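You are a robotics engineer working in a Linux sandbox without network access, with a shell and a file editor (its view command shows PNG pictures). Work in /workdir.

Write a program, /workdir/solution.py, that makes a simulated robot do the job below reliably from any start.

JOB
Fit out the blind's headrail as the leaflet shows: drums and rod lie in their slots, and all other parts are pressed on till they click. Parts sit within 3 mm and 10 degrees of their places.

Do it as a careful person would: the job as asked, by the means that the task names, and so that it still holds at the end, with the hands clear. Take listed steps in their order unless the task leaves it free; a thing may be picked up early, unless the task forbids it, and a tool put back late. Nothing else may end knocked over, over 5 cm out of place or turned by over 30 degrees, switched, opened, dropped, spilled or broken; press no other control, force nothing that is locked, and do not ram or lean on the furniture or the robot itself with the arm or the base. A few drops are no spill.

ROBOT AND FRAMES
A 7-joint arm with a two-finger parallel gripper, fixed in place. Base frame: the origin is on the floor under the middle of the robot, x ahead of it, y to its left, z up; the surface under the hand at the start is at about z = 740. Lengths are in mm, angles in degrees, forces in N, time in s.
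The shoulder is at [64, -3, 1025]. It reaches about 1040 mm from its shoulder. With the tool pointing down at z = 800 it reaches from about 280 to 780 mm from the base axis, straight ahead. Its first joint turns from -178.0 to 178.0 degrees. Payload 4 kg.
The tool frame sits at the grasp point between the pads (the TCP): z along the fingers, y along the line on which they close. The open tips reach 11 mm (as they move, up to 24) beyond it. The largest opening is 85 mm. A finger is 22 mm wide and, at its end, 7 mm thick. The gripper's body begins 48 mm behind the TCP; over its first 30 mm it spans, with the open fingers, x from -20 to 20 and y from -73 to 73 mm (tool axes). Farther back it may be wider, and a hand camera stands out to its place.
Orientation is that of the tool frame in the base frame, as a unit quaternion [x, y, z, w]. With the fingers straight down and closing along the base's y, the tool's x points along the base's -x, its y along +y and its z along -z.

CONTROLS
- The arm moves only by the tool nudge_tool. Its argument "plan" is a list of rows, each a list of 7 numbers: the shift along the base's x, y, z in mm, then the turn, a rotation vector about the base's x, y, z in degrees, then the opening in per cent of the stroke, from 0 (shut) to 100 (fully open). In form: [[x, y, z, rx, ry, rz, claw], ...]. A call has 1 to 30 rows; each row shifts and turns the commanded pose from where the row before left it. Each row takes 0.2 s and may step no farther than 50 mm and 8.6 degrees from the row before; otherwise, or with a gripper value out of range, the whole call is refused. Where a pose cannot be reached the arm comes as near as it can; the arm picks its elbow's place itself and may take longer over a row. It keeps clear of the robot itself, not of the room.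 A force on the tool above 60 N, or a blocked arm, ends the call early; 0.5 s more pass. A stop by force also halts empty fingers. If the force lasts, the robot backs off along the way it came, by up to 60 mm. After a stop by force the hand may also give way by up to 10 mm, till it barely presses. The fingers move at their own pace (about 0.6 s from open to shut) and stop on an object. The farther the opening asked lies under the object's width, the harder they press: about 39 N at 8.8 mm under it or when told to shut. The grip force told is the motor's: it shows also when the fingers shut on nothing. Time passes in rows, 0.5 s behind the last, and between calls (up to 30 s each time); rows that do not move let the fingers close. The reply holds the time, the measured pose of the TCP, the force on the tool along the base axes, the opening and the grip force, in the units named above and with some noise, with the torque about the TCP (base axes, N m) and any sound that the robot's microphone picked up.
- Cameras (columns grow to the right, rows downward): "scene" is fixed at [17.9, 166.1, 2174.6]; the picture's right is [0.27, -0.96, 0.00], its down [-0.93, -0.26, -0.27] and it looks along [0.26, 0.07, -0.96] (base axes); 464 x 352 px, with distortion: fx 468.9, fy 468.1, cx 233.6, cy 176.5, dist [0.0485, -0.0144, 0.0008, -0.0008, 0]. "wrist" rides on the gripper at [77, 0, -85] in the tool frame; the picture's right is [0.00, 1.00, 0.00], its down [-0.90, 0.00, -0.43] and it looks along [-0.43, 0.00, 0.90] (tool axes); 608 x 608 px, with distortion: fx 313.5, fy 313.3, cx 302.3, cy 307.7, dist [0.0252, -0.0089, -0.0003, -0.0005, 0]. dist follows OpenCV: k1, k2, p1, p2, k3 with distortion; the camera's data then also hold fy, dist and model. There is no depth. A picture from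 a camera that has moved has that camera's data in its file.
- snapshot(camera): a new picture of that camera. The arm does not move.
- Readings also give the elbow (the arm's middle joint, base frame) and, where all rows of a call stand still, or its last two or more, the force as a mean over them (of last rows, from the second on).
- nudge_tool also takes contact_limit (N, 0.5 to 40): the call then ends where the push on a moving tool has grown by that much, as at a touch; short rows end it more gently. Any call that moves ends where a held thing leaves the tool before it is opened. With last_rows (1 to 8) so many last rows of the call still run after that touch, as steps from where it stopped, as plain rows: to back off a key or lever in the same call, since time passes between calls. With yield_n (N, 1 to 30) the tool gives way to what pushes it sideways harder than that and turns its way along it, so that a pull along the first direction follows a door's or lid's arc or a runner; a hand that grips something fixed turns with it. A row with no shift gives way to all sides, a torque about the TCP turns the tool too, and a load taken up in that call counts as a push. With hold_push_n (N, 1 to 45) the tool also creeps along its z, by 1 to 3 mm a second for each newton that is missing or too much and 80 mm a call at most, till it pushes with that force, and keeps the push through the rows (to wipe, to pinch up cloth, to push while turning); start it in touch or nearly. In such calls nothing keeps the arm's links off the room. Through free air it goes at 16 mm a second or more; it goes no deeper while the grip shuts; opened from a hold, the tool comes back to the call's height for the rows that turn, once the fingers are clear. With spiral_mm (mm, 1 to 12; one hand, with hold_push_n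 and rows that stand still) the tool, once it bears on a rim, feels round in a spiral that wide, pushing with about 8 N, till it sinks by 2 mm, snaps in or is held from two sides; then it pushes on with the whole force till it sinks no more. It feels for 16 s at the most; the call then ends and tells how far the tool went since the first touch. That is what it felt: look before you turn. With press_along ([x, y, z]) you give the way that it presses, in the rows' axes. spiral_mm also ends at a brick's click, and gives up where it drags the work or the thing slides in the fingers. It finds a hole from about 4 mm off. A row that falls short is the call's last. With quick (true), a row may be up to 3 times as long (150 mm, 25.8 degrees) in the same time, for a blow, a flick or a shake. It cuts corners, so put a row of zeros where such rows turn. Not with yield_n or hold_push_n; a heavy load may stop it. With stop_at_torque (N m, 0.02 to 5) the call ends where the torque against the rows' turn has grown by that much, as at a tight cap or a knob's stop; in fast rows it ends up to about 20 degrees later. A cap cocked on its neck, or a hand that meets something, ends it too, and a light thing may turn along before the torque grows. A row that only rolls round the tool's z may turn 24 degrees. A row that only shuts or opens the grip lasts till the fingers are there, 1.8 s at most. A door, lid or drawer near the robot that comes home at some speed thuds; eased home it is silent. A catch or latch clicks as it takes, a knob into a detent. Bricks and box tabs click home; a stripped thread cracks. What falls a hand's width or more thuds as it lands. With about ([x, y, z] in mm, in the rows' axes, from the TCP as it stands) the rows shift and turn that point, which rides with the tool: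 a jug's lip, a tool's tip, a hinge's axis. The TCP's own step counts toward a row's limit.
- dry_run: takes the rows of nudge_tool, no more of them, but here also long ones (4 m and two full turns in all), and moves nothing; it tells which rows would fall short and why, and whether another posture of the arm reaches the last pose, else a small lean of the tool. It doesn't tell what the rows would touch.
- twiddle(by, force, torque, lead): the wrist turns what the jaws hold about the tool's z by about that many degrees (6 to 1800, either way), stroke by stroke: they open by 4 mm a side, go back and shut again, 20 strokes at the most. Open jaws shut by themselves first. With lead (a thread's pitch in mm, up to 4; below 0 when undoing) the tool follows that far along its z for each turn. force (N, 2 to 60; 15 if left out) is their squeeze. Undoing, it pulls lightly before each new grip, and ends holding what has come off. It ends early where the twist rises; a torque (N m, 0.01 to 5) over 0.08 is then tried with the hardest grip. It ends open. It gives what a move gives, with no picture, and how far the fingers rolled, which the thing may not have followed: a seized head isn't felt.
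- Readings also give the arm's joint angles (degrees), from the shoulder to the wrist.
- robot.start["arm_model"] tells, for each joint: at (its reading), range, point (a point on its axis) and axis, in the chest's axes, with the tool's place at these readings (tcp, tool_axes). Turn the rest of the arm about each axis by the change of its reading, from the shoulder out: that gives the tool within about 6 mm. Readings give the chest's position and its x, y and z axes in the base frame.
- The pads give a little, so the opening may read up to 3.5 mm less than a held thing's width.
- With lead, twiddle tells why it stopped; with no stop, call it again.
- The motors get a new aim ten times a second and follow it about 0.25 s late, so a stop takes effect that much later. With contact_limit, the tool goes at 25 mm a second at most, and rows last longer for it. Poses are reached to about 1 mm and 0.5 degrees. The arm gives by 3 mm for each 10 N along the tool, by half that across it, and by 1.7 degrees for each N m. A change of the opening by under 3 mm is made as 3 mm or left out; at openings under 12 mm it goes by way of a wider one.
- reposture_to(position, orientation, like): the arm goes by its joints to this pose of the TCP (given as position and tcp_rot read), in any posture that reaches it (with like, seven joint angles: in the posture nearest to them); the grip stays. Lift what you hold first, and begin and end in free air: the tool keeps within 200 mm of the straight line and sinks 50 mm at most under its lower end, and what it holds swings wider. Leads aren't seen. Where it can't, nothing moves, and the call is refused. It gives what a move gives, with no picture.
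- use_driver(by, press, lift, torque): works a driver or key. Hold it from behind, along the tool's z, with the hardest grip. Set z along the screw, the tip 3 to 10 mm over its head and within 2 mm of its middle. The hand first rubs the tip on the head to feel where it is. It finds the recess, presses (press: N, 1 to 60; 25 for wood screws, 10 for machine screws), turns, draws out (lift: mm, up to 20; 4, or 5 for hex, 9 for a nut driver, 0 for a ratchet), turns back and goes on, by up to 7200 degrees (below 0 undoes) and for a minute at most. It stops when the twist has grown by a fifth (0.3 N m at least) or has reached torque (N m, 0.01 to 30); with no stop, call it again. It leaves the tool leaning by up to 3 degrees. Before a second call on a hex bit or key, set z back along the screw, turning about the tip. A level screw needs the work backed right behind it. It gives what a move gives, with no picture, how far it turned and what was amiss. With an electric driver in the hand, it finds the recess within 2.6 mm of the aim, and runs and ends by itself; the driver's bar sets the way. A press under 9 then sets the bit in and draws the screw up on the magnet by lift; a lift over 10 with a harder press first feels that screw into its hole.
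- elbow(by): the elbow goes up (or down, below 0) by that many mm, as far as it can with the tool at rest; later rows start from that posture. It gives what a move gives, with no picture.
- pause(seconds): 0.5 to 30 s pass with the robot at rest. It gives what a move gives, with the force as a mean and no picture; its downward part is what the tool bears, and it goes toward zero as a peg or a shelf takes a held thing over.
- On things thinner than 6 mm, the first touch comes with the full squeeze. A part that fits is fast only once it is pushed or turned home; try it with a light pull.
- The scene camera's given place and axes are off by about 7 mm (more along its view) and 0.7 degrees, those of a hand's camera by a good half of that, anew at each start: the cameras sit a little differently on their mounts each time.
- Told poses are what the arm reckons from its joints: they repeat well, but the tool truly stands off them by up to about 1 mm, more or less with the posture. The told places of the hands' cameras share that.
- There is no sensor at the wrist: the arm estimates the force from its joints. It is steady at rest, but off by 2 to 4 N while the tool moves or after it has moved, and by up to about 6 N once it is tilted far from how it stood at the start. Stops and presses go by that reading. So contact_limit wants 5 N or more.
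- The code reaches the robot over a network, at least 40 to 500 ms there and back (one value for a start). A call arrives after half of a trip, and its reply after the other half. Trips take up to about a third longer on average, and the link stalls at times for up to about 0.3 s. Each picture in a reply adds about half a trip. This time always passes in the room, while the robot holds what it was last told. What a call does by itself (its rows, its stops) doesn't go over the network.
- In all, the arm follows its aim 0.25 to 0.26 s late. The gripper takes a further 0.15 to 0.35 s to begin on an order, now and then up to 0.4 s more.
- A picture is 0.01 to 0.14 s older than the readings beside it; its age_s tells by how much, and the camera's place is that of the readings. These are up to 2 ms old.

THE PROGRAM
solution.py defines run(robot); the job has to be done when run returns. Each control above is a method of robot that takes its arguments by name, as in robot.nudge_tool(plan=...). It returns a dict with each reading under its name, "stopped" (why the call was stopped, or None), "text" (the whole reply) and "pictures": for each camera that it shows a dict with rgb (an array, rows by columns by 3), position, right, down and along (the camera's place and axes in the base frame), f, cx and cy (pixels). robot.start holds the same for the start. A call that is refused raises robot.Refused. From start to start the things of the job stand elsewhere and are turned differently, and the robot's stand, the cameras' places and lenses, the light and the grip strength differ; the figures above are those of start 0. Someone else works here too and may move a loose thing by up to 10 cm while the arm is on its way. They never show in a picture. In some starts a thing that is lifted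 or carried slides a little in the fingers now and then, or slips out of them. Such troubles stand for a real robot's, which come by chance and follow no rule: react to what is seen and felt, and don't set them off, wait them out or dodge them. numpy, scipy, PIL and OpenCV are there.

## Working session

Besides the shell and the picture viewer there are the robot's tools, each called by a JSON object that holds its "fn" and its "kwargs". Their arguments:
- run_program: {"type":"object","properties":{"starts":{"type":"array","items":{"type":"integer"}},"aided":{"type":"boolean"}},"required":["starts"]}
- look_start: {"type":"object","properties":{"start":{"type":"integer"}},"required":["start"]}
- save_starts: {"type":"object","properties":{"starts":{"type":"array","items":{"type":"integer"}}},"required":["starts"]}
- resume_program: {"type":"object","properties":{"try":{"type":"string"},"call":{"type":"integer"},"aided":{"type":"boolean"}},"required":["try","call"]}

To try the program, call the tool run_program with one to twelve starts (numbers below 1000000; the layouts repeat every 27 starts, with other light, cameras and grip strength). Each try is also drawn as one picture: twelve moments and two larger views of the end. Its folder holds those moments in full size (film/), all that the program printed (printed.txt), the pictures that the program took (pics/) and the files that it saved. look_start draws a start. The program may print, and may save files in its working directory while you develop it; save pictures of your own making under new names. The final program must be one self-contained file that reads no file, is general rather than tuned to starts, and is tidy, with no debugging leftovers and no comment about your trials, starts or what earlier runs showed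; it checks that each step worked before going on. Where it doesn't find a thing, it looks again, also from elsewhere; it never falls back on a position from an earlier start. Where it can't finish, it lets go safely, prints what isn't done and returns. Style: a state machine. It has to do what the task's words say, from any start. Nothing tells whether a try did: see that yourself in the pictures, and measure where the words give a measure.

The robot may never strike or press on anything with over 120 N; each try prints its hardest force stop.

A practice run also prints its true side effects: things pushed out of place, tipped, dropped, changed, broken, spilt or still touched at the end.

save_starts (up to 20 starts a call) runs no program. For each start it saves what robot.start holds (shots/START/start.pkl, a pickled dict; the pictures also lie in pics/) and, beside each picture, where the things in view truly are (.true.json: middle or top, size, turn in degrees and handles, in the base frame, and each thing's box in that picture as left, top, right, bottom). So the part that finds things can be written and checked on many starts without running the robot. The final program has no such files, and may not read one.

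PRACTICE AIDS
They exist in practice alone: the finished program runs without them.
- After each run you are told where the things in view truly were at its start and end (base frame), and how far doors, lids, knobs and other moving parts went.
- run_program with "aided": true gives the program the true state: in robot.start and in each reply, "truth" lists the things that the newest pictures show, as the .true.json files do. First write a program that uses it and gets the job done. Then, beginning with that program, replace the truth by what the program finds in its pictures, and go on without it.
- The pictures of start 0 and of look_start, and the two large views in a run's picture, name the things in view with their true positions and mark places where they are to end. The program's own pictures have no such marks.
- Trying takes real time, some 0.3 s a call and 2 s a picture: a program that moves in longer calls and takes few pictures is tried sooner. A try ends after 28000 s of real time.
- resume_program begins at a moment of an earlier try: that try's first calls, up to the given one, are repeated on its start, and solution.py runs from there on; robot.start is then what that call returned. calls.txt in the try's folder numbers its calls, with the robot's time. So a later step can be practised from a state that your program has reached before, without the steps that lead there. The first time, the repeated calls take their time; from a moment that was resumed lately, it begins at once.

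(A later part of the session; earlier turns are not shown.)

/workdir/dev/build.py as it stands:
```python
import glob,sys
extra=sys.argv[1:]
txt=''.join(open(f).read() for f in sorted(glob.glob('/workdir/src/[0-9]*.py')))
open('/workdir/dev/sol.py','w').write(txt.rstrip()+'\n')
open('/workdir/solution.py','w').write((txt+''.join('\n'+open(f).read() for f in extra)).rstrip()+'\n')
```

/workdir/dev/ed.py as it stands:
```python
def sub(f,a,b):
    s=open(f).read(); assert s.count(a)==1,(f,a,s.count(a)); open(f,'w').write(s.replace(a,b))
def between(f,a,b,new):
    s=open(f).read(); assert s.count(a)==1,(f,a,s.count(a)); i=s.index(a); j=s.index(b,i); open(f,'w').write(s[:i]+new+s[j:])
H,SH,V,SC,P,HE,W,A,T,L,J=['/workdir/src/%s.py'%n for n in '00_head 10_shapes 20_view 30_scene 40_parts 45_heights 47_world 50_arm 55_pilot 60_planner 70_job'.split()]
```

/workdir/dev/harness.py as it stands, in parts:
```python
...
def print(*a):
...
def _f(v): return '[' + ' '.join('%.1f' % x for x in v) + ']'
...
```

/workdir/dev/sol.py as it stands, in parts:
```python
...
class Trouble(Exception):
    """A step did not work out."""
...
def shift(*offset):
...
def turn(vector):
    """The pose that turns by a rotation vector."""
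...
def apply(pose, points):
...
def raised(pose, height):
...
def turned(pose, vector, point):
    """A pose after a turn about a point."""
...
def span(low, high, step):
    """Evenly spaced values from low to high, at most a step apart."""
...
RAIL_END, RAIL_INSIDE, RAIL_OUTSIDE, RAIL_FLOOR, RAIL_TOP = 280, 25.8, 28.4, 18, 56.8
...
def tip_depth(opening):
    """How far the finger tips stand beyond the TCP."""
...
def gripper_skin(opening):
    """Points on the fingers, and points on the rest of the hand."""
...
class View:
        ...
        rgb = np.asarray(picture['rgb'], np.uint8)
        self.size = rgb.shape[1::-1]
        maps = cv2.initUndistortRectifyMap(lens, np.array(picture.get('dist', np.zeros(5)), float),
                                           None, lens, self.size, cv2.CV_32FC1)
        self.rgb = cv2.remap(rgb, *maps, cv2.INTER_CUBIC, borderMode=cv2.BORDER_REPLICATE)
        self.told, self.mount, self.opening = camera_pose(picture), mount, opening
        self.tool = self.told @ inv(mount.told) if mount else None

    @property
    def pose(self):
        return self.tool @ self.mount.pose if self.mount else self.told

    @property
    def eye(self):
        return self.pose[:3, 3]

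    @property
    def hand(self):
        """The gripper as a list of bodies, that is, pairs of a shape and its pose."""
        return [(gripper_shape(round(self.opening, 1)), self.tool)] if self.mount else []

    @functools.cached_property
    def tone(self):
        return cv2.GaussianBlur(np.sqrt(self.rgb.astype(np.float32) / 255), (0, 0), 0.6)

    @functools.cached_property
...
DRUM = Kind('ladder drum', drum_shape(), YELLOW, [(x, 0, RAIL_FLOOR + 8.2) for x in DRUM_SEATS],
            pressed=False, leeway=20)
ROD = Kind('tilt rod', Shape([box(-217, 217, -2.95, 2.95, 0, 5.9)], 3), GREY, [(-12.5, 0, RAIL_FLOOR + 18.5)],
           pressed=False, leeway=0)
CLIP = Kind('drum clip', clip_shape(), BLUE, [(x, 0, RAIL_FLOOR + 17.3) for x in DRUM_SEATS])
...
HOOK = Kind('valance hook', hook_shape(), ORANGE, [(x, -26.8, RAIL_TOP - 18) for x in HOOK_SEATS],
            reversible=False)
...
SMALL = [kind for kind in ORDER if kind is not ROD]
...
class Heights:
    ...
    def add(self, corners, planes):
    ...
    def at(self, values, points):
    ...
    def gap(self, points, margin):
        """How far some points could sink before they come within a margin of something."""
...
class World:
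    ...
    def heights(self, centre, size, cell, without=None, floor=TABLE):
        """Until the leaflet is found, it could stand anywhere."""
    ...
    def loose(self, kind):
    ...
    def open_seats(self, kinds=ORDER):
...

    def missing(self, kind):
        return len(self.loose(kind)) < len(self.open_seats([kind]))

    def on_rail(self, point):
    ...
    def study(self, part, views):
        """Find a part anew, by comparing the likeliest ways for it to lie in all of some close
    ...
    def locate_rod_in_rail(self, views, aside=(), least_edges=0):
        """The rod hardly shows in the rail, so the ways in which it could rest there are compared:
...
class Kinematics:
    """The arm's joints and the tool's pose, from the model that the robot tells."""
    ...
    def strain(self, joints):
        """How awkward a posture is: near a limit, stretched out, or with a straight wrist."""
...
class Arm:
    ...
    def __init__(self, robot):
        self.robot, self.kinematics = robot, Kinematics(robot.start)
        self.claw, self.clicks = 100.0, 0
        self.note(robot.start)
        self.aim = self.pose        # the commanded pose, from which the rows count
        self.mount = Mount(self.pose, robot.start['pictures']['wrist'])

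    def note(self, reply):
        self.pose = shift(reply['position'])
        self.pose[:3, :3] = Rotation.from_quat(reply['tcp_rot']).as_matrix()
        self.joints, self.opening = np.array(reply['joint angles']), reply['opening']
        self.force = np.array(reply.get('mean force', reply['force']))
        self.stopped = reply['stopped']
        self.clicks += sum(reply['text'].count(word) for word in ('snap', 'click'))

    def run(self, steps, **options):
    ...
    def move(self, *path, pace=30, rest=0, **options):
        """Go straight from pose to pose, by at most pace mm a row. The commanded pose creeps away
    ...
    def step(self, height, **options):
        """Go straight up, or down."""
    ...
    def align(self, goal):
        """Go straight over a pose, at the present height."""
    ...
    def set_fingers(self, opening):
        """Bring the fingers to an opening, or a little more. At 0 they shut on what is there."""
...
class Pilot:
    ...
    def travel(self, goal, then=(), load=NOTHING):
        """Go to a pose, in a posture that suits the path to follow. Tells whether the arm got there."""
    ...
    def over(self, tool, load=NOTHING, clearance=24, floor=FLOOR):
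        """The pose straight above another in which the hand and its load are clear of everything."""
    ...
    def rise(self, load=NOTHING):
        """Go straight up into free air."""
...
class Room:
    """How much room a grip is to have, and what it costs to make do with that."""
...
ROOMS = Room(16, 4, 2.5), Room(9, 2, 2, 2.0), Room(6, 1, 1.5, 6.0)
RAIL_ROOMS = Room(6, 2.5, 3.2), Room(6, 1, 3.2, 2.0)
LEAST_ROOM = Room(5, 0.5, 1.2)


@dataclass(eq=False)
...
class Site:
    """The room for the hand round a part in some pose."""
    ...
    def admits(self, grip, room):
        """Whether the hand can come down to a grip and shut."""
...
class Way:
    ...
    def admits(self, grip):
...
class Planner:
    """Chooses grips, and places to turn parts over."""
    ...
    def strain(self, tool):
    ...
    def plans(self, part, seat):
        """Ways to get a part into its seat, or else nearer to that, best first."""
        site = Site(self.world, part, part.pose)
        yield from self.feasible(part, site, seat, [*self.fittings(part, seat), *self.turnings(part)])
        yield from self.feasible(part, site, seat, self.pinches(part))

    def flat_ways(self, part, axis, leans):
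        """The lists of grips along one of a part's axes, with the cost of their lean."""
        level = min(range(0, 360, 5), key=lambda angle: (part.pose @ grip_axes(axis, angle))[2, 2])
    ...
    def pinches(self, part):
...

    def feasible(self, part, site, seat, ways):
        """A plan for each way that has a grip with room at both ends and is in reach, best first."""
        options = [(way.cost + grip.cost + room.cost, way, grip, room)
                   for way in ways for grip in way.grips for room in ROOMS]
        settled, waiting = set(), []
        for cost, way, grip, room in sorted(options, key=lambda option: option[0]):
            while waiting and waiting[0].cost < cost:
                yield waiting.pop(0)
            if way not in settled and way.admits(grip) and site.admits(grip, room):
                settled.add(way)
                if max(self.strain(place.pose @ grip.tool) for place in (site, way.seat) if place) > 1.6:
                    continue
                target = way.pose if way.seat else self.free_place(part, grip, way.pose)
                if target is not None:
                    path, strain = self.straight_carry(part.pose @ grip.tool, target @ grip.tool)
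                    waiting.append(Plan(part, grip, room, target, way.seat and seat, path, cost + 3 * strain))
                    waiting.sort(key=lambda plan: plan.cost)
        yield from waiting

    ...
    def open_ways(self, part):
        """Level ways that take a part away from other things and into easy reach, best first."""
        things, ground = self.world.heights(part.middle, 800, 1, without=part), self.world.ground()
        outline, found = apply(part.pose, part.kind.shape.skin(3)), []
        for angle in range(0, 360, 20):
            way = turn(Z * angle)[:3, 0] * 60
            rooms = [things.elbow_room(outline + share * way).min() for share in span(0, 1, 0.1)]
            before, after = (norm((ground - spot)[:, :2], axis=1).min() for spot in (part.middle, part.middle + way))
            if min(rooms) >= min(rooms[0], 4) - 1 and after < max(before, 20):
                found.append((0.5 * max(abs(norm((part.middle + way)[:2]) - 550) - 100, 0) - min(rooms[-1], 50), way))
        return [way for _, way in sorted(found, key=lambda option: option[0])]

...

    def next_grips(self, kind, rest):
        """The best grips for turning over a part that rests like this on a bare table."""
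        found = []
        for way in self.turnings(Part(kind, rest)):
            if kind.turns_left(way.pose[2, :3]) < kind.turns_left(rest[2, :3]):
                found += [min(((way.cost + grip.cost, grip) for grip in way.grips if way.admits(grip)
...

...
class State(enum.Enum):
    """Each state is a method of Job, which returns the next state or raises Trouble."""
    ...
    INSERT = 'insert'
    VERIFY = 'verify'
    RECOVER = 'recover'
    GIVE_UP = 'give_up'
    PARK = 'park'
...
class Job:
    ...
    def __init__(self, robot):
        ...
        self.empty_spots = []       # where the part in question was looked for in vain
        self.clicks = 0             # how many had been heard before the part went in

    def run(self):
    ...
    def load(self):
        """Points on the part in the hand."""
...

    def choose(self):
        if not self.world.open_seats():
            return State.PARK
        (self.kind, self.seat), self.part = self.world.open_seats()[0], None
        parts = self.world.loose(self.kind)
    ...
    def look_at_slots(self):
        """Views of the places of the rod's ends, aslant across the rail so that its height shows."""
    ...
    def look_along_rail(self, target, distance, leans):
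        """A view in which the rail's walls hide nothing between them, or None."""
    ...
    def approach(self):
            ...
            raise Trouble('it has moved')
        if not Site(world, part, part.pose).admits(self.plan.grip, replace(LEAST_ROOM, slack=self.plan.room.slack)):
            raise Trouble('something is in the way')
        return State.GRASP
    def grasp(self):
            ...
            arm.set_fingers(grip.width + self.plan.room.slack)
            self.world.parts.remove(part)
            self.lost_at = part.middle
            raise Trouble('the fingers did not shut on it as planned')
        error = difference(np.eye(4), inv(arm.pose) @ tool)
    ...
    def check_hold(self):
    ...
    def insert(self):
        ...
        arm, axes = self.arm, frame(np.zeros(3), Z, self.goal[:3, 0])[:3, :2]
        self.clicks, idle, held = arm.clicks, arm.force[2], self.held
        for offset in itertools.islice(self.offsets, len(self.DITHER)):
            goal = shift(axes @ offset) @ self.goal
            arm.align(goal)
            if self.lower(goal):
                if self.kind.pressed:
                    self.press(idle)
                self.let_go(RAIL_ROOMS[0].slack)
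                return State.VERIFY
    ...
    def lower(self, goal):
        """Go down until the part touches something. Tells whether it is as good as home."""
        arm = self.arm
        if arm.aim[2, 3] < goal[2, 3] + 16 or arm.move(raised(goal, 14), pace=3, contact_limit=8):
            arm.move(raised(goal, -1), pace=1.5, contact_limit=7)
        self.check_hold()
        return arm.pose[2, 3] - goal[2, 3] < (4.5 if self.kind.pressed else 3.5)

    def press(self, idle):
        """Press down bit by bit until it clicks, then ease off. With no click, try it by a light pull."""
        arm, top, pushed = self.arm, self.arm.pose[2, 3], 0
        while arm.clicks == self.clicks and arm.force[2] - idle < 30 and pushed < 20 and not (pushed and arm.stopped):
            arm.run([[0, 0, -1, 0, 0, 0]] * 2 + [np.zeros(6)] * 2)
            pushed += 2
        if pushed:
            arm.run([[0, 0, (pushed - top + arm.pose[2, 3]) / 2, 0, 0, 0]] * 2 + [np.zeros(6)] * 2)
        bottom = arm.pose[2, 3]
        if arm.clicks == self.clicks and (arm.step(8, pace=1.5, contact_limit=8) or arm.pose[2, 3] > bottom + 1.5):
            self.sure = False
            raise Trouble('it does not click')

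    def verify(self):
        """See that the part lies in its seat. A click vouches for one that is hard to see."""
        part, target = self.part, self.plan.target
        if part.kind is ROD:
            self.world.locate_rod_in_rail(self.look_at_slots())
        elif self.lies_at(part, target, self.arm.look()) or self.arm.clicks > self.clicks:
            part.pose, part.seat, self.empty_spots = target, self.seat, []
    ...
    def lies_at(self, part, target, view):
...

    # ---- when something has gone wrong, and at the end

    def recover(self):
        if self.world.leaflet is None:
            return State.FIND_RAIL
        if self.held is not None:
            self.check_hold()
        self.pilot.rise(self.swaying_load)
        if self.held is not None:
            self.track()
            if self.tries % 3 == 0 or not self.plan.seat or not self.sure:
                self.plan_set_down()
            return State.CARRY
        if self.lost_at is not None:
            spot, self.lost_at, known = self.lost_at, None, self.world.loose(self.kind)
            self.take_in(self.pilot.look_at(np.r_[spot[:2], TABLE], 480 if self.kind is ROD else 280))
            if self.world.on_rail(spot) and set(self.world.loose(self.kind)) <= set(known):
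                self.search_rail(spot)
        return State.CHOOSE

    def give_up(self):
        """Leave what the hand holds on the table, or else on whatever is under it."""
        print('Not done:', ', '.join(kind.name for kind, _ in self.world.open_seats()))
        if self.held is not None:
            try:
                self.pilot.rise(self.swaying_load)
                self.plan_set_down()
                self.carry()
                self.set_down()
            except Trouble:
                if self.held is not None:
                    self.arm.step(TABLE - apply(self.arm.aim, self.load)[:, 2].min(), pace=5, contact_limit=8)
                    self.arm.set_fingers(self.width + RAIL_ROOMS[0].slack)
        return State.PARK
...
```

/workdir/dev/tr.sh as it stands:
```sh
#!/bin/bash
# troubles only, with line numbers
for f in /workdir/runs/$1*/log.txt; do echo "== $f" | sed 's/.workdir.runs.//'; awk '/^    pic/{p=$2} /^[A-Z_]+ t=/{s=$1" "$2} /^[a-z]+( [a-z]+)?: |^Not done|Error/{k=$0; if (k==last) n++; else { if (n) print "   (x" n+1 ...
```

```bash
cd /workdir/dev; export OMP_NUM_THREADS=1; cat > t60.py <<'E'
from rec import *
import sol
for run,i,kind in (('025_start163',78,DRUM),('025_start166',389,HOOK)):
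    R=load(run);r,v,w=at(R,i);K=Kinematics(R['start']);pl=Planner(w,K)
    p=min(w.loose(kind),key=lambda p:abs(apply(inv(w.rail),p.middle)[1])+abs(apply(inv(w.rail),p.middle)[0])*.01);p.rough=True
    if kind is HOOK:
        r2,v2,w2=at(R,388);vs=[at(R,387)[1],v2];w=w2;pl=Planner(w,K);p=min(w.loose(kind),key=lambda p:abs(apply(inv(w.rail),p.middle)[1]));p=w.study(p,vs)
    print(run,apply(inv(w.rail),p.middle),p.up)
    for room in (Room(4,0.5,1),Room(3,0,0.5),Room(2,0,0)):
        sol.ROOMS=(room,);t=time.time()
        ps=list(itertools.islice(pl.plans(p,kind.seats[0]),3))
        print(room,[(q.grip.flat,round(q.grip.width,1),apply(inv(w.rail)@p.pose@q.grip.tool,[0,0,tip_depth(q.grip.width)]),(inv(w.rail)@p.pose@q.grip.tool)[:3,1]) for q in ps],round(time.time()-t))
E
python3 t60.py
```

```text
025_start163 [-192.46   -8.58   38.05] [ 1.   -0.02 -0.  ]
Room(slack=4, margin=0.5, under=1, cost=0.0) [] 7
Room(slack=3, margin=0, under=0.5, cost=0.0) [(False, np.float64(16.9), array([-189.74,   -8.23,   52.67]), array([-0.,  1.,  0.])), (False, np.float64(16.9), array([-189.74,   -8.23,   52.67]), array([ 0., -1., -0.])), (False, np.float64(14.8), array([-187.16,   -5.8 ,   52.67]), array([-0.5 ,  0.87,  0.  ]))] 6
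Room(slack=2, margin=0, under=0, cost=0.0) [] 6
025_start166 [-187.58   17.84   42.02] [-0.02 -0.55 -0.84]
Room(slack=4, margin=0.5, under=1, cost=0.0) [] 5
Room(slack=3, margin=0, under=0.5, cost=0.0) [] 4
Room(slack=2, margin=0, under=0, cost=0.0) [] 4
```

```bash
cd /workdir/dev; export OMP_NUM_THREADS=1; python3 - <<'E'
from ed import *
# net clicks
sub(A,"        self.claw, self.clicks = 100.0, 0\n","        self.claw = 100.0\n        self.clicks = 0             # those heard, less the pops of parts that came off again\n")
sub(A,"        self.clicks += sum(reply['text'].count(word) for word in ('snap', 'click'))\n",
"""        heard = reply['text'].partition('heard:')[2].partition('\\n')[0]
        self.clicks += heard.count('snap') + heard.count('click') - heard.count('pop')
""")
# world
sub(W,"    def missing(self, kind):",'''    @property
    def clicks_due(self):
        return sum(part.kind.pressed for part in self.parts if part.seat)

    def topmost(self):
        """The fitted parts, but for the rod, that no other part sits on."""
        return list({part.seat[:2]: part for kind in SMALL for part in self.parts
                     if part.kind is kind and part.seat}.values())

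    def missing(self, kind):''')
# planner
sub(L,"LEAST_ROOM = Room(5, 0.5, 1.2)\n","LEAST_ROOM = Room(5, 0.5, 1.2)\nCRAMPED_ROOM = Room(3, 0, 0.5)      # a last resort for a part that has fallen into the rail\n")
sub(L,"""        yield from self.feasible(part, site, seat, self.pinches(part))
""","""        yield from self.feasible(part, site, seat, self.pinches(part))
        if self.world.on_rail(part.middle):
            yield from self.feasible(part, site, seat, self.pinches(part), [CRAMPED_ROOM])
""")
sub(L,"def feasible(self, part, site, seat, ways):","def feasible(self, part, site, seat, ways, rooms=ROOMS):")
sub(L,"for grip in way.grips for room in ROOMS]","for grip in way.grips for room in rooms]")
sub(L,'''        """Level ways that take a part away from other things and into easy reach, best first."""
''','''        """Level ways that take a part away from other things and into easy reach, best first."""
        rail, aside = self.world.rail, apply(inv(self.world.rail), part.middle)[1]
        if self.world.on_rail(part.middle) and abs(aside) < RAIL_INSIDE:
            return [rail[:3, 1] * -10 * np.sign(aside), rail[:3, 0] * 15, rail[:3, 0] * -15]
''')
sub(L,"    def next_grips(self, kind, rest):",'''    def touches(self, part):
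        """Poses in which the shut fingers touch the top of a fitted part, the deepest first."""
        things, hand = self.world.heights(part.middle, 400, 0.5), np.vstack(gripper_skin(0))
        tools = [part.pose @ turn(Z * yaw) @ turn(Y * 180) for yaw in range(0, 360, 90)]
        tools = [raised(tool, -things.gap(apply(tool, hand), 1)) for tool in tools]
        return sorted(tools, key=lambda tool: tool[2, 3] + 2 * self.strain(tool))

    def next_grips(self, kind, rest):''')
# job
sub(J,"    VERIFY = 'verify'\n","    VERIFY = 'verify'\n    INSPECT = 'inspect'\n")
sub(J,"        self.clicks = 0             # how many had been heard before the part went in\n",
"        self.clicks = 0             # the count of clicks at which pressing has worked\n        self.disturbed = False      # whether a part was pulled out from among the fitted ones\n")
sub(J,"""    def choose(self):
        if not""","""    def choose(self):
        if self.disturbed or self.arm.clicks < self.world.clicks_due:
            return State.INSPECT
        if not""")
sub(J,"""        if not Site(world, part, part.pose).admits(self.plan.grip, replace(LEAST_ROOM, slack=self.plan.room.slack)):
""","""        room = self.plan.room if self.plan.room is CRAMPED_ROOM else replace(LEAST_ROOM, slack=self.plan.room.slack)
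        if not Site(world, part, part.pose).admits(self.plan.grip, room):
""")
sub(J,"""        self.world.parts.remove(part)
        arm.step(3, pace=1.5)
""","""        self.disturbed |= self.world.on_rail(part.middle)
        self.world.parts.remove(part)
        arm.step(3, pace=1.5)
""")
sub(J,"        self.clicks, idle, held = arm.clicks, arm.force[2], self.held\n","        self.clicks, idle, held = max(arm.clicks, self.world.clicks_due) + 1, arm.force[2], self.held\n")
sub(J,"""                if self.kind.pressed:
                    self.press(idle)
""","""                if self.kind.pressed and not self.press(idle):
                    self.try_by_pulling()
""")
between(J,"    def press(self, idle):","    def verify(self):",'''    def press(self, idle):
        """Press down bit by bit until it clicks, then ease off. Tells whether it clicked."""
        arm, top, pushed = self.arm, self.arm.pose[2, 3], 0
        while arm.clicks < self.clicks and arm.force[2] - idle < 30 and pushed < 20 and not (pushed and arm.stopped):
            arm.run([[0, 0, -1, 0, 0, 0]] * 2 + [np.zeros(6)] * 2)
            pushed += 2
        clicked = arm.clicks >= self.clicks
        if pushed:
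            arm.run([[0, 0, (pushed - top + arm.pose[2, 3]) / 2, 0, 0, 0]] * 2 + [np.zeros(6)] * 2)
        return clicked

    def try_by_pulling(self):
        bottom = self.arm.pose[2, 3]
        if self.arm.step(8, pace=1.5, contact_limit=8) or self.arm.pose[2, 3] > bottom + 1.5:
            self.sure = False
            raise Trouble('it does not click')

''')
sub(J,"or self.arm.clicks > self.clicks:","or self.arm.clicks >= self.clicks:")
sub(J,"""    # ---- when something has gone wrong, and at the end

""",'''    # ---- when something has gone wrong, and at the end

    def inspect(self):
        """After a pop or a disturbance: press home what has come unclicked, and take what is out
        of its seat for loose."""
        arm, world, self.disturbed = self.arm, self.world, False
        for part in sorted(world.topmost(), key=lambda part: norm(part.middle - arm.pose[:3, 3])):
            if arm.clicks < world.clicks_due or not part.kind.pressed:
                view = self.look_along_rail(part.middle, 185, (0, 15, -15))
                if view and not self.lies_at(part, part.pose, view):
                    part.seat, part.examined, part.rough = None, False, True
                elif arm.clicks < world.clicks_due:
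                    self.press_again(part)
        if not world.open_seats([ROD]) and len(world.open_seats([CLIP])) == len(CLIP.seats):
            world.locate_rod_in_rail(self.look_at_slots(), span(-20, 20, 4))
        if arm.clicks < world.clicks_due:
            arm.clicks = world.clicks_due
            print('Not sure: one of the fitted parts may not be clicked home')
        return State.CHOOSE

    def press_again(self, part):
        arm, self.clicks = self.arm, self.world.clicks_due
        arm.set_fingers(0)
        for tool in self.planner.touches(part):
            if self.pilot.travel(self.pilot.over(tool), [tool]):
                idle = arm.force[2]
                arm.align(tool)
                if self.lower(raised(tool, -2)):
                    self.press(idle)
                self.pilot.rise()
                return

''')
sub(J,"""            arm.move(raised(goal, -1), pace=1.5, contact_limit=7)
        self.check_hold()
        return arm.pose[2, 3] - goal[2, 3] < (4.5 if self.kind.pressed else 3.5)
""","""            arm.move(raised(goal, -1), pace=1.5, contact_limit=7)
        return arm.pose[2, 3] - goal[2, 3]
""")
sub(J,'"""Go down until the part touches something. Tells whether it is as good as home."""','"""Go down until something is touched. Returns the height that is left."""')
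sub(J,"""            if self.lower(goal):
                if self.kind""","""            height = self.lower(goal)
            self.check_hold()
            if height < (4.5 if self.kind.pressed else 3.5):
                if self.kind""")
sub(J,"if self.lower(raised(tool, -2)):","if self.lower(raised(tool, -2)) < 8:")
E
cd ..; python3 dev/build.py; cd dev; cat > t61.py <<'E'
from rec import *
R=load('025_start161')
for i in (150,len(R['rec'])-1):
    r,v,w=at(R,i);K=Kinematics(R['start']);pl=Planner(w,K)
    print(w.clicks_due)
    for p in w.topmost():
        T=inv(w.rail)@pl.touches(p)[0];print(p.kind.name,p.seat,apply(T,[0,0,tip_depth(0)]),T[:3,1])
E
python3 t61.py; grep -n "heard" ../runs/025_start165/calls.txt | head -2; head -5 ../runs/025_start165/calls.txt | cut -c1-200
```

```text
5
ladder drum (-155, 0, 26.2) [-155.02    0.01   53.18] [ 1. -0. -0.]
drum cradle (0, 0, 18) [-0.01  0.01 21.6 ] [-0. -1. -0.]
drum cradle (155, 0, 18) [154.99   0.01  21.6 ] [-0.  1.  0.]
tilt gear (-222, 0, 18) [-222.02    0.02   64.  ] [-0.  1.  0.]
cord lock (223.5, 0, 18) [223.48   0.02  60.2 ] [-1.  0. -0.]
13
drum clip (-155, 0, 35.3) [-155.02    0.01   67.95] [-0.  1.  0.]
drum clip (0, 0, 35.3) [-0.02  0.01 67.95] [-0.  1.  0.]
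drum clip (155, 0, 35.3) [154.98   0.01  67.95] [-1.  0. -0.]
tilt gear (-222, 0, 18) [-222.02    0.02   64.  ] [-0.  1.  0.]
cord lock (223.5, 0, 18) [223.48   0.02  60.2 ] [-1.  0. -0.]
end brace (-269, 0, 18) [-269.02    0.02   65.55] [-0. -1. -0.]
end brace (269, 0, 18) [268.98   0.02  65.55] [-0.  1.  0.]
valance hook (-195, -26.8, 38.8) [-195.02  -26.79   68.5 ] [ 1. -0. -0.]
valance hook (-50, -26.8, 38.8) [-50.02 -26.79  68.5 ] [ 1. -0. -0.]
valance hook (195, -26.8, 38.8) [194.98 -26.79  68.5 ] [-1.  0. -0.]
1 8.2 s nudge_tool
2 8.2 s snapshot
3 17.4 s nudge_tool
4 17.5 s snapshot
5 22.1 s nudge_tool
```

```bash
cd /workdir/dev; cat > stress2.py <<'E'
# ---- practice: unclick parts, force drags, drop the rod on the table
_done = set()
def _once(self, what, p):
    key = what, self.kind.name, self.seat
    rng = np.random.default_rng([int(abs(self.world.rail[0, 3]) * 0.2), int(abs(self.world.leaflet[1, 3]) * .1), len(self.world.open_seats()), len(what)])
    if key in _done: return None
    _done.add(key)
    return rng if rng.random() < p else None
_press = Job.press
def _pr(self, idle):
    ok = _press(self, idle)
    if ok and self.held is not None and _once(self, 'unclick', 0.4):
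        print('UNCLICK', self.kind.name); arm = self.arm; n = arm.clicks; z = arm.aim.copy()
        for _ in range(8):
            if arm.clicks < n: break
            arm.run([[0, 0, 1, 0, 0, 0]] * 2 + [np.zeros(6)] * 2)
        arm.move(raised(z, 1.5), pace=1, contact_limit=5)
    return ok
Job.press = _pr
_ap = Job.approach
def _apr(self):
    if self.kind is not ROD and _once(self, 'drag', 0.2):
        print('FORCED DRAG', _f(apply(inv(self.world.rail), self.part.middle))); return State.DRAG
    return _ap(self)
Job.approach = _apr
_ca = Job.carry
def _car(self):
    rng = self.kind is ROD and _once(self, 'rod', 1)
    if rng:
        off = self.world.rail[:3, :2] @ [rng.uniform(-30, 30), rng.choice([-45, -10, 30])]
        print('DROP ROD', _f(off)); self.arm.move(turned(shift(off) @ self.arm.aim, Z * rng.uniform(-8, 8), self.arm.aim[:3, 3]))
        self.arm.set_fingers(self.width + 5); self.arm.run([np.zeros(6)] * 3); self.arm.set_fingers(0); self.check_hold()
    return _ca(self)
Job.carry = _car
E
cd ..; python3 dev/build.py dev/harness.py dev/stress2.py
```

```text
(no output)
```

{"fn": "run_program", "kwargs": {"starts": [167,168,169,170,171], "aided": true}}

```text
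start 167: the program ran to its end; ended at 2726 s after 1203 calls; force stops 0; side effects: none; picture: runs/026_start167/film.png
truly, at the start (base frame, mm): ladder drum middle [369.0, 25.0, 753.0], turned 87.0 degrees; ladder drum middle [333.0, -128.0, 753.0], turned 153.0 degrees; ladder drum middle [442.0, 42.0, 753.0], turned 169.0 degrees; tilt rod middle [602.0, 220.0, 759.0], turned -90.0 degrees; drum cradle middle [375.0, 432.0, 755.0], turned 166.0 degrees; drum cradle middle [423.0, 252.0, 755.0], turned 5.0 degrees; drum cradle middle [518.0, 642.0, 755.0], turned 80.0 degrees; tilt gear middle [542.0, 518.0, 755.0], turned -159.0 degrees; cord lock middle [572.0, -130.0, 756.0], turned -147.0 degrees; drum clip middle [298.0, 388.0, 752.0], turned -142.0 degrees; drum clip middle [759.0, 527.0, 752.0], turned -62.0 degrees; drum clip middle [420.0, 526.0, 752.0], turned -49.0 degrees; end brace middle [346.0, 148.0, 747.0], turned -44.0 degrees; end brace middle [404.0, -71.0, 747.0], turned -76.0 degrees; valance hook middle [528.0, -225.0, 750.0], turned 40.0 degrees; valance hook middle [777.0, -140.0, 750.0], turned 149.0 degrees
truly, at the end (base frame, mm): ladder drum middle [495.0, 376.0, 780.0], turned -90.0 degrees; ladder drum middle [495.0, 66.0, 780.0], turned -90.0 degrees; ladder drum middle [495.0, 221.0, 780.0], turned 90.0 degrees; tilt rod middle [495.0, 233.0, 779.0], turned 90.0 degrees; drum cradle middle [495.0, 375.0, 773.0], turned -90.0 degrees; drum cradle middle [495.0, 220.0, 773.0], turned -90.0 degrees; drum cradle middle [495.0, 65.0, 773.0], turned -90.0 degrees; tilt gear middle [495.0, 442.0, 781.0], turned -90.0 degrees; cord lock middle [495.0, -4.0, 781.0], turned -90.0 degrees; drum clip middle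 [495.0, 221.0, 792.0], turned -90.0 degrees; drum clip middle [495.0, 66.0, 792.0], turned -90.0 degrees; drum clip middle [495.0, 376.0, 792.0], turned -90.0 degrees; end brace middle [495.0, -49.0, 782.0], turned 90.0 degrees; end brace middle [495.0, 489.0, 782.0], turned -90.0 degrees; valance hook middle [461.0, 25.0, 793.0], turned -90.0 degrees; valance hook middle [461.0, 415.0, 793.0], turned -90.0 degrees
left 0 troubles 7 cpu 384 MB 483

start 168: the program ran to its end; ended at 2358 s after 1057 calls; force stops 0; side effects: none; picture: runs/026_start168/film.png
truly, at the start (base frame, mm): ladder drum middle [331.0, 224.0, 753.0], turned 156.0 degrees; ladder drum middle [349.0, 298.0, 753.0], turned 51.0 degrees; ladder drum middle [555.0, 6.0, 753.0], turned -134.0 degrees; tilt rod middle [482.0, 440.0, 759.0], turned -45.0 degrees; drum cradle middle [170.0, 601.0, 755.0], turned 138.0 degrees; drum cradle middle [269.0, 690.0, 755.0], turned -45.0 degrees; drum cradle middle [159.0, 378.0, 755.0], turned -154.0 degrees; tilt gear middle [-13.0, 539.0, 755.0], turned 79.0 degrees; cord lock middle [455.0, 87.0, 756.0], turned -145.0 degrees; drum clip middle [241.0, 388.0, 752.0], turned -113.0 degrees; drum clip middle [141.0, 739.0, 752.0], turned 34.0 degrees; drum clip middle [312.0, 534.0, 752.0], turned -3.0 degrees; end brace middle [439.0, 417.0, 747.0], turned 63.0 degrees; end brace middle [390.0, 164.0, 747.0], turned -43.0 degrees; valance hook middle [584.0, -40.0, 750.0], turned -174.0 degrees; valance hook middle [748.0, 274.0, 750.0], turned 5.0 degrees
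truly, at the end (base frame, mm): ladder drum middle [406.0, 365.0, 780.0], turned -45.0 degrees; ladder drum middle [296.0, 474.0, 780.0], turned -45.0 degrees; ladder drum middle [517.0, 254.0, 780.0], turned 135.0 degrees; tilt rod middle [398.0, 373.0, 779.0], turned 135.0 degrees; drum cradle middle [407.0, 364.0, 773.0], turned -45.0 degrees; drum cradle middle [516.0, 255.0, 773.0], turned 135.0 degrees; drum cradle middle [297.0, 474.0, 773.0], turned 135.0 degrees; tilt gear middle [250.0, 521.0, 781.0], turned -45.0 degrees; cord lock middle [565.0, 206.0, 781.0], turned -45.0 degrees; drum clip middle [517.0, 254.0, 792.0], turned -45.0 degrees; drum clip middle [406.0, 365.0, 792.0], turned -45.0 degrees; drum clip middle [296.0, 474.0, 792.0], turned -45.0 degrees; end brace middle [216.0, 554.0, 782.0], turned -45.0 degrees; end brace middle [597.0, 174.0, 782.0], turned -45.0 degrees; valance hook middle [348.0, 376.0, 793.0], turned -45.0 degrees; valance hook middle [245.0, 478.0, 793.0], turned -45.0 degrees
left 0 troubles 4 cpu 336 MB 457

start 169: the program ran to its end; ended at 1352 s after 618 calls; force stops 0; side effects: none; picture: runs/026_start169/film.png
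truly, at the start (base frame, mm): ladder drum middle [433.0, -199.0, 753.0], turned 155.0 degrees; ladder drum middle [449.0, -289.0, 753.0], turned -48.0 degrees; ladder drum middle [580.0, -418.0, 753.0], turned 56.0 degrees; tilt rod middle [752.0, -80.0, 759.0], turned -90.0 degrees; drum cradle middle [539.0, 65.0, 755.0], turned 16.0 degrees; drum cradle middle [597.0, 252.0, 755.0], turned -153.0 degrees; drum cradle middle [499.0, -174.0, 755.0], turned 27.0 degrees; tilt gear middle [848.0, 122.0, 755.0], turned 129.0 degrees; cord lock middle [582.0, -140.0, 756.0], turned 137.0 degrees; drum clip middle [576.0, 371.0, 752.0], turned 85.0 degrees; drum clip middle [700.0, 272.0, 752.0], turned 51.0 degrees; drum clip middle [484.0, 190.0, 752.0], turned 139.0 degrees; end brace middle [585.0, -31.0, 747.0], turned -5.0 degrees; end brace middle [486.0, -69.0, 747.0], turned 145.0 degrees; valance hook middle [713.0, -341.0, 750.0], turned -147.0 degrees; valance hook middle [729.0, -413.0, 750.0], turned -98.0 degrees
truly, at the end (base frame, mm): ladder drum middle [645.0, 75.0, 780.0], turned -90.0 degrees; ladder drum middle [645.0, -79.0, 780.0], turned 90.0 degrees; ladder drum middle [645.0, -235.0, 780.0], turned 90.0 degrees; tilt rod middle [780.0, -91.0, 743.0], turned -90.0 degrees; drum cradle middle [645.0, -235.0, 773.0], turned -90.0 degrees; drum cradle middle [645.0, 75.0, 773.0], turned 90.0 degrees; drum cradle middle [645.0, -80.0, 773.0], turned -90.0 degrees; tilt gear middle [645.0, 142.0, 781.0], turned -90.0 degrees; cord lock middle [645.0, -304.0, 781.0], turned -90.0 degrees; drum clip middle [576.0, 371.0, 752.0], turned 85.0 degrees; drum clip middle [700.0, 272.0, 752.0], turned 51.0 degrees; drum clip middle [484.0, 190.0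, 752.0], turned 139.0 degrees; end brace middle [585.0, -31.0, 747.0], turned -5.0 degrees; end brace middle [486.0, -69.0, 747.0], turned 145.0 degrees; valance hook middle [713.0, -341.0, 750.0], turned -147.0 degrees; valance hook middle [729.0, -413.0, 750.0], turned -98.0 degrees
left 9 troubles 16 cpu 281 MB 458

start 170: the program ran to its end; ended at 2076 s after 1037 calls; force stops 0; side effects: none; picture: runs/026_start170/film.png
truly, at the start (base frame, mm): ladder drum middle [603.0, 37.0, 753.0], turned -26.0 degrees; ladder drum middle [544.0, -22.0, 753.0], turned -62.0 degrees; ladder drum middle [663.0, 201.0, 753.0], turned -51.0 degrees; tilt rod middle [553.0, 369.0, 759.0], turned -45.0 degrees; drum cradle middle [478.0, 209.0, 755.0], turned 135.0 degrees; drum cradle middle [406.0, 589.0, 755.0], turned 151.0 degrees; drum cradle middle [454.0, 123.0, 755.0], turned 169.0 degrees; tilt gear middle [176.0, 636.0, 755.0], turned -10.0 degrees; cord lock middle [826.0, 271.0, 756.0], turned 69.0 degrees; drum clip middle [25.0, 484.0, 752.0], turned -111.0 degrees; drum clip middle [145.0, 362.0, 752.0], turned -37.0 degrees; drum clip middle [108.0, 496.0, 752.0], turned -21.0 degrees; end brace middle [275.0, 400.0, 747.0], turned -11.0 degrees; end brace middle [225.0, 233.0, 747.0], turned -42.0 degrees; valance hook middle [722.0, 34.0, 750.0], turned 122.0 degrees; valance hook middle [839.0, 35.0, 750.0], turned -174.0 degrees
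truly, at the end (base frame, mm): ladder drum middle [367.0, 404.0, 780.0], turned 134.0 degrees; ladder drum middle [477.0, 294.0, 780.0], turned 135.0 degrees; ladder drum middle [588.0, 184.0, 780.0], turned 135.0 degrees; tilt rod middle [469.0, 302.0, 779.0], turned 135.0 degrees; drum cradle middle [477.0, 293.0, 773.0], turned 135.0 degrees; drum cradle middle [368.0, 403.0, 773.0], turned 134.0 degrees; drum cradle middle [587.0, 184.0, 773.0], turned -45.0 degrees; tilt gear middle [320.0, 450.0, 781.0], turned -45.0 degrees; cord lock middle [636.0, 135.0, 781.0], turned -45.0 degrees; drum clip middle [477.0, 294.0, 792.0], turned -45.0 degrees; drum clip middle [367.0, 404.0, 792.0], turned -45.0 degrees; drum clip middle [588.0, 184.0, 792.0], turned -45.0 degrees; end brace middle [287.0, 484.0, 782.0], turned -45.0 degrees; end brace middle [668.0, 103.0, 782.0], turned -45.0 degrees; valance hook middle [418.0, 305.0, 793.0], turned -45.0 degrees; valance hook middle [591.0, 132.0, 793.0], turned -45.0 degrees
left 0 troubles 5 cpu 289 MB 458

start 171: the program ran to its end; ended at 1523 s after 689 calls; force stops 0; side effects: none; picture: runs/026_start171/film.png
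truly, at the start (base frame, mm): ladder drum middle [518.0, 122.0, 753.0], turned -125.0 degrees; ladder drum middle [391.0, 142.0, 753.0], turned 168.0 degrees; ladder drum middle [468.0, 199.0, 753.0], turned -165.0 degrees; tilt rod middle [553.0, 369.0, 759.0], turned -45.0 degrees; drum cradle middle [288.0, 257.0, 755.0], turned 141.0 degrees; drum cradle middle [162.0, 339.0, 755.0], turned 123.0 degrees; drum cradle middle [202.0, 479.0, 755.0], turned -91.0 degrees; tilt gear middle [340.0, 536.0, 755.0], turned 112.0 degrees; cord lock middle [450.0, 54.0, 756.0], turned 147.0 degrees; drum clip middle [207.0, 649.0, 752.0], turned -61.0 degrees; drum clip middle [349.0, 237.0, 752.0], turned -168.0 degrees; drum clip middle [521.0, 663.0, 752.0], turned 101.0 degrees; end brace middle [113.0, 449.0, 747.0], turned 55.0 degrees; end brace middle [234.0, 316.0, 747.0], turned -148.0 degrees; valance hook middle [410.0, 259.0, 750.0], turned -86.0 degrees; valance hook middle [890.0, 90.0, 750.0], turned -48.0 degrees
truly, at the end (base frame, mm): ladder drum middle [478.0, 293.0, 780.0], turned 135.0 degrees; ladder drum middle [368.0, 403.0, 780.0], turned 135.0 degrees; ladder drum middle [587.0, 183.0, 780.0], turned 135.0 degrees; tilt rod middle [594.0, 370.0, 743.0], turned -46.0 degrees; drum cradle middle [368.0, 403.0, 773.0], turned 135.0 degrees; drum cradle middle [477.0, 293.0, 773.0], turned -45.0 degrees; drum cradle middle [587.0, 184.0, 773.0], turned 135.0 degrees; tilt gear middle [320.0, 450.0, 781.0], turned -45.0 degrees; cord lock middle [636.0, 135.0, 781.0], turned 135.0 degrees; drum clip middle [207.0, 649.0, 752.0], turned -61.0 degrees; drum clip middle [349.0, 237.0, 752.0], turned -168.0 degrees; drum clip middle [521.0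, 663.0, 752.0], turned 101.0 degrees; end brace middle [113.0, 449.0, 747.0], turned 55.0 degrees; end brace middle [234.0, 316.0, 747.0], turned -148.0 degrees; valance hook middle [410.0, 259.0, 750.0], turned -86.0 degrees; valance hook middle [666.0, -76.0, 750.0], turned -92.0 degrees
left 9 troubles 17 cpu 387 MB 458
```

```bash
cd /workdir/dev; ./tr.sh 026; grep -h -c UNCLICK ../runs/026*/log.txt; grep -h -c '^INSPECT' ../runs/026*/log.txt; for f in ../runs/026*/log.txt; do echo $(grep -o 'snap' $f | wc -l) $(grep -o 'pop' $f | wc -l) $(grep -c 'Not sure' $f); done
```

```text
== 026_start167/log.txt
348 p46 SET_DOWN t=587 tilt gear: it slipped out of the fingers
522 p68 GRASP t=876 ladder drum: the fingers did not shut on it as planned
588 p77 DRAG t=964 ladder drum: the hand cannot get round it
742 p98 GRASP t=1197 tilt rod: it slipped out of the fingers
1131 p147 GRASP t=1795 end brace: it slipped out of the fingers
1356 p174 DRAG t=2108 valance hook: the hand cannot get round it
   (x2)
== 026_start168/log.txt
192 p28 DRAG t=311 tilt gear: the hand cannot get round it
470 p64 DRAG t=729 ladder drum: the hand cannot get round it
543 p74 GRASP t=831 tilt rod: it slipped out of the fingers
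666 p91 GRASP t=1021 drum clip: it slipped out of the fingers
== 026_start169/log.txt
42 p10 DRAG t=91 drum cradle: the hand cannot get round it
647 p77 DRAG t=973 ladder drum: the hand cannot get round it
720 p87 GRASP t=1070 tilt rod: it slipped out of the fingers
738 p91 DRAG t=1101 tilt rod: the hand cannot get round it
   (x13)
940 p127 GIVE_UP t=1341 Not done: tilt rod, drum clip, drum clip, drum clip, end brace, end brace, valance hook, valance hook, valance
== 026_start170/log.txt
388 p52 GRASP t=559 ladder drum: the fingers met something on their way down
488 p66 EXAMINE t=690 ladder drum: it does not lie where it was seen
564 p76 GRASP t=804 tilt rod: it slipped out of the fingers
756 p101 DRAG t=1054 drum clip: the hand cannot get round it
   (x2)
== 026_start171/log.txt
48 p11 GRASP t=101 drum cradle: it slipped out of the fingers
449 p59 EXAMINE t=661 cord lock: it does not lie where it was seen
485 p63 LINE_UP t=756 cord lock: it slipped out of the fingers
829 p111 GRASP t=1211 tilt rod: it slipped out of the fingers
848 p115 DRAG t=1244 tilt rod: the hand cannot get round it
   (x13)
1054 p151 GIVE_UP t=1510 Not done: tilt rod, drum clip, drum clip, drum clip, end brace, end brace, valance hook, valance hook, valance
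4
4
3
4
2
2
3
3
3
3
15 2 0
16 3 0
8 3 0
16 3 0
7 2 0
```

```bash
cd /workdir/dev; grep -m2 -A42 UNCLICK ../runs/026_start167/log.txt | cut -c1-135 | head -60
```

```text
UNCLICK drum cradle
    51 [0.0 0.0 2.0 0.0 0.0 0.0] c0 -> [495.2 375.2 791.2] F[-0.6 0.3 0.8] o34.1 
    52 [0.0 0.0 2.0 0.0 0.0 0.0] c0 -> [495.2 375.2 791.2] F[0.3 1.0 -4.1] o34.1 
    53 [0.0 0.0 2.0 0.0 0.0 0.0] c0 -> [495.2 375.2 791.2] F[0.4 1.2 -9.6] o34.1 
    54 [0.0 0.0 2.0 0.0 0.0 0.0] c0 -> [495.3 375.2 791.2] F[0.7 1.3 -14.1] o34.1 
    55 [0.0 0.0 2.0 0.0 0.0 0.0] c0 -> [495.3 375.2 791.2] F[1.5 1.8 -16.5] o34.1 
    56 [0.0 0.0 2.0 0.0 0.0 0.0] c0 -> [495.4 375.5 801.1] F[-0.3 -0.6 -0.3] o34.1  heard: pop
    57 [0.0 0.0 -10.5 0.0 0.0 0.0] c0 -> [495.4 375.8 792.3] F[-0.3 -0.7 3.5] o34.1 
    58 [0.0 0.0 0.0 0.0 0.0 0.0] c47 -> [494.8 375.2 789.4] F[-0.5 -0.2 1.3] o40.0 
    59 [0.0 0.0 10.0 0.0 0.0 0.0] c47 -> [495.2 375.9 799.8] F[-0.3 -0.5 -1.6] o40.0 
    60 [0.0 0.0 35.2 0.0 0.0 0.0] c47 -> [495.5 375.3 834.9] F[0.0 -0.9 -0.2] o40.0 
VERIFY t=169 drum cradle (-155, 0, 18)
    pic 14
  rail [0.4 0.4 -0.4 0.1 0.0 -0.0]
  verify [0.6 0.3 1.5 -0.1 -0.2 0.2] support 0.68 291
CHOOSE t=169 drum cradle (-155, 0, 18)
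INSPECT t=169 drum cradle (-155, 0, 18)
    62 [-0.3 -51.8 34.5 -0.1 0.1 -89.9] c47 -> [495.1 322.5 868.7] F[-0.3 -0.1 -0.3] o40.0 
    pic 15
  rail [0.3 0.3 -0.2 0.0 -0.0 -0.0]
  verify [0.3 0.6 1.7 0.5 -0.4 0.2] support 0.69 384
    64 [0.0 0.0 0.0 0.0 0.0 0.0] c0 -> [495.2 322.5 868.7] F[-0.0 0.1 -0.5] o0.0 
    65 [-0.5 53.0 -31.1 -0.1 0.1 -0.4] c0 -> [494.3 375.5 837.3] F[-0.3 -0.3 0.3] o0.0 
    66 [0.2 0.0 0.0 0.0 -0.0 0.1] c0 -> [495.3 376.3 837.6] F[0.2 -0.3 -0.6] o0.0 
    67 [-0.2 -0.2 -40.2 -0.0 0.0 0.1] c0 -> [495.0 376.4 796.5] F[-0.4 -0.4 -0.7] o0.0 
    68 [-0.1 -0.3 -14.7 -0.0 -0.0 0.1] c0 -> [495.7 375.5 787.4] F[-1.4 -0.7 -0.2] o0.0 stopped in row 10: the force on the tool change
    69 [0.0 0.0 -2.0 0.0 0.0 0.0] c0 -> [495.8 375.8 787.3] F[-1.5 -1.7 3.0] o0.0 
    70 [0.0 0.0 -2.0 0.0 0.0 0.0] c0 -> [495.9 375.8 787.3] F[-2.3 -2.6 6.3] o0.0 
    71 [0.0 0.0 -2.0 0.0 0.0 0.0] c0 -> [495.8 375.8 787.2] F[-2.2 -2.4 9.0] o0.0 
    72 [0.0 0.0 -2.0 0.0 0.0 0.0] c0 -> [495.9 375.8 787.1] F[-3.1 -3.3 12.2] o0.0 
    73 [0.0 0.0 -2.0 0.0 0.0 0.0] c0 -> [495.9 375.8 787.1] F[-3.4 -4.9 15.4] o0.0 
    74 [0.0 0.0 -2.0 0.0 0.0 0.0] c0 -> [495.5 375.5 786.0] F[-3.2 -5.6 17.4] o0.0  heard: snap
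    75 [0.0 0.0 10.6 0.0 0.0 0.0] c0 -> [495.4 375.9 786.1] F[1.1 -1.8 1.9] o0.0 
    76 [0.0 0.0 51.6 0.0 0.0 0.0] c0 -> [495.1 376.0 837.5] F[0.5 0.5 -0.6] o0.0 
CHOOSE t=199 drum cradle (-155, 0, 18)
EXAMINE t=199 drum cradle (0, 0, 18)
    77 [-92.8 -138.6 24.7 -13.0 6.7 -54.8] c0 -> [401.8 237.2 862.2] F[0.4 0.3 -1.2] o0.0 
    pic 16
    79 [-40.3 -29.0 -26.7 17.4 -24.7 -0.1] c0 -> [361.5 207.6 835.0] F[0.1 -1.2 0.6] o0.0 
    pic 17
  study True drum cradle  at [-32.0 -71.8 15.1] up [-0.0 -0.0 1.0] was [-0.0 -0.0 1.0] moved 0.8 edges 0.81 colour 0.93
  cpu 5
CHOOSE t=205 drum cradle (0, 0, 18)
--
UNCLICK drum clip
    747 [0.0 0.0 2.0 0.0 0.0 0.0] c0 -> [495.4 64.7 821.8] F[-0.1 0.8 0.7] o12.1 
    748 [0.0 0.0 2.0 0.0 0.0 0.0] c0 -> [495.1 64.7 823.0] F[-0.0 0.2 -1.1] o12.1 
    749 [0.0 0.0 2.0 0.0 0.0 0.0] c0 -> [494.8 64.6 824.8] F[-0.2 0.1 -0.8] o12.1 
    750 [0.0 0.0 2.0 0.0 0.0 0.0] c0 -> [494.8 64.6 827.4] F[0.1 0.4 -1.4] o12.1 
    751 [0.0 0.0 2.0 0.0 0.0 0.0] c0 -> [494.8 64.5 828.9] F[0.0 -0.5 -1.8] o12.1 
    752 [0.0 0.0 2.0 0.0 0.0 0.0] c0 -> [494.8 64.6 830.7] F[0.5 -0.3 -1.8] o12.1 
    753 [0.0 0.0 2.0 0.0 0.0 0.0] c0 -> [494.4 64.5 833.1] F[-0.0 0.3 -1.9] o12.1 
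    754 [0.0 0.0 2.0 0.0 0.0 0.0] c0 -> [495.1 65.3 835.4] F[-0.3 -0.5 -1.6] o12.1 
    755 [0.0 0.0 -14.5 0.0 0.0 0.0] c0 -> [495.2 64.9 821.7] F[0.4 0.7 3.6] o12.1 
    756 [0.0 0.0 0.0 0.0 0.0 0.0] c21 -> [495.3 64.8 820.9] F[0.0 -0.5 2.3] o16.1 
    757 [0.0 0.0 0.0 0.0 0.0 0.0] c25 -> [495.1 64.8 820.8] F[-0.0 -0.1 1.2] o20.9 
    758 [0.0 0.0 10.0 0.0 0.0 0.0] c25 -> [495.0 64.7 830.2] F[0.4 0.1 -0.1] o20.9 
    759 [0.0 0.0 24.2 0.0 0.0 0.0] c25 -> [494.6 65.3 854.7] F[0.1 -0.4 -0.3] o20.9 
VERIFY t=1778 drum clip (155, 0, 35.3)
    pic 144
```

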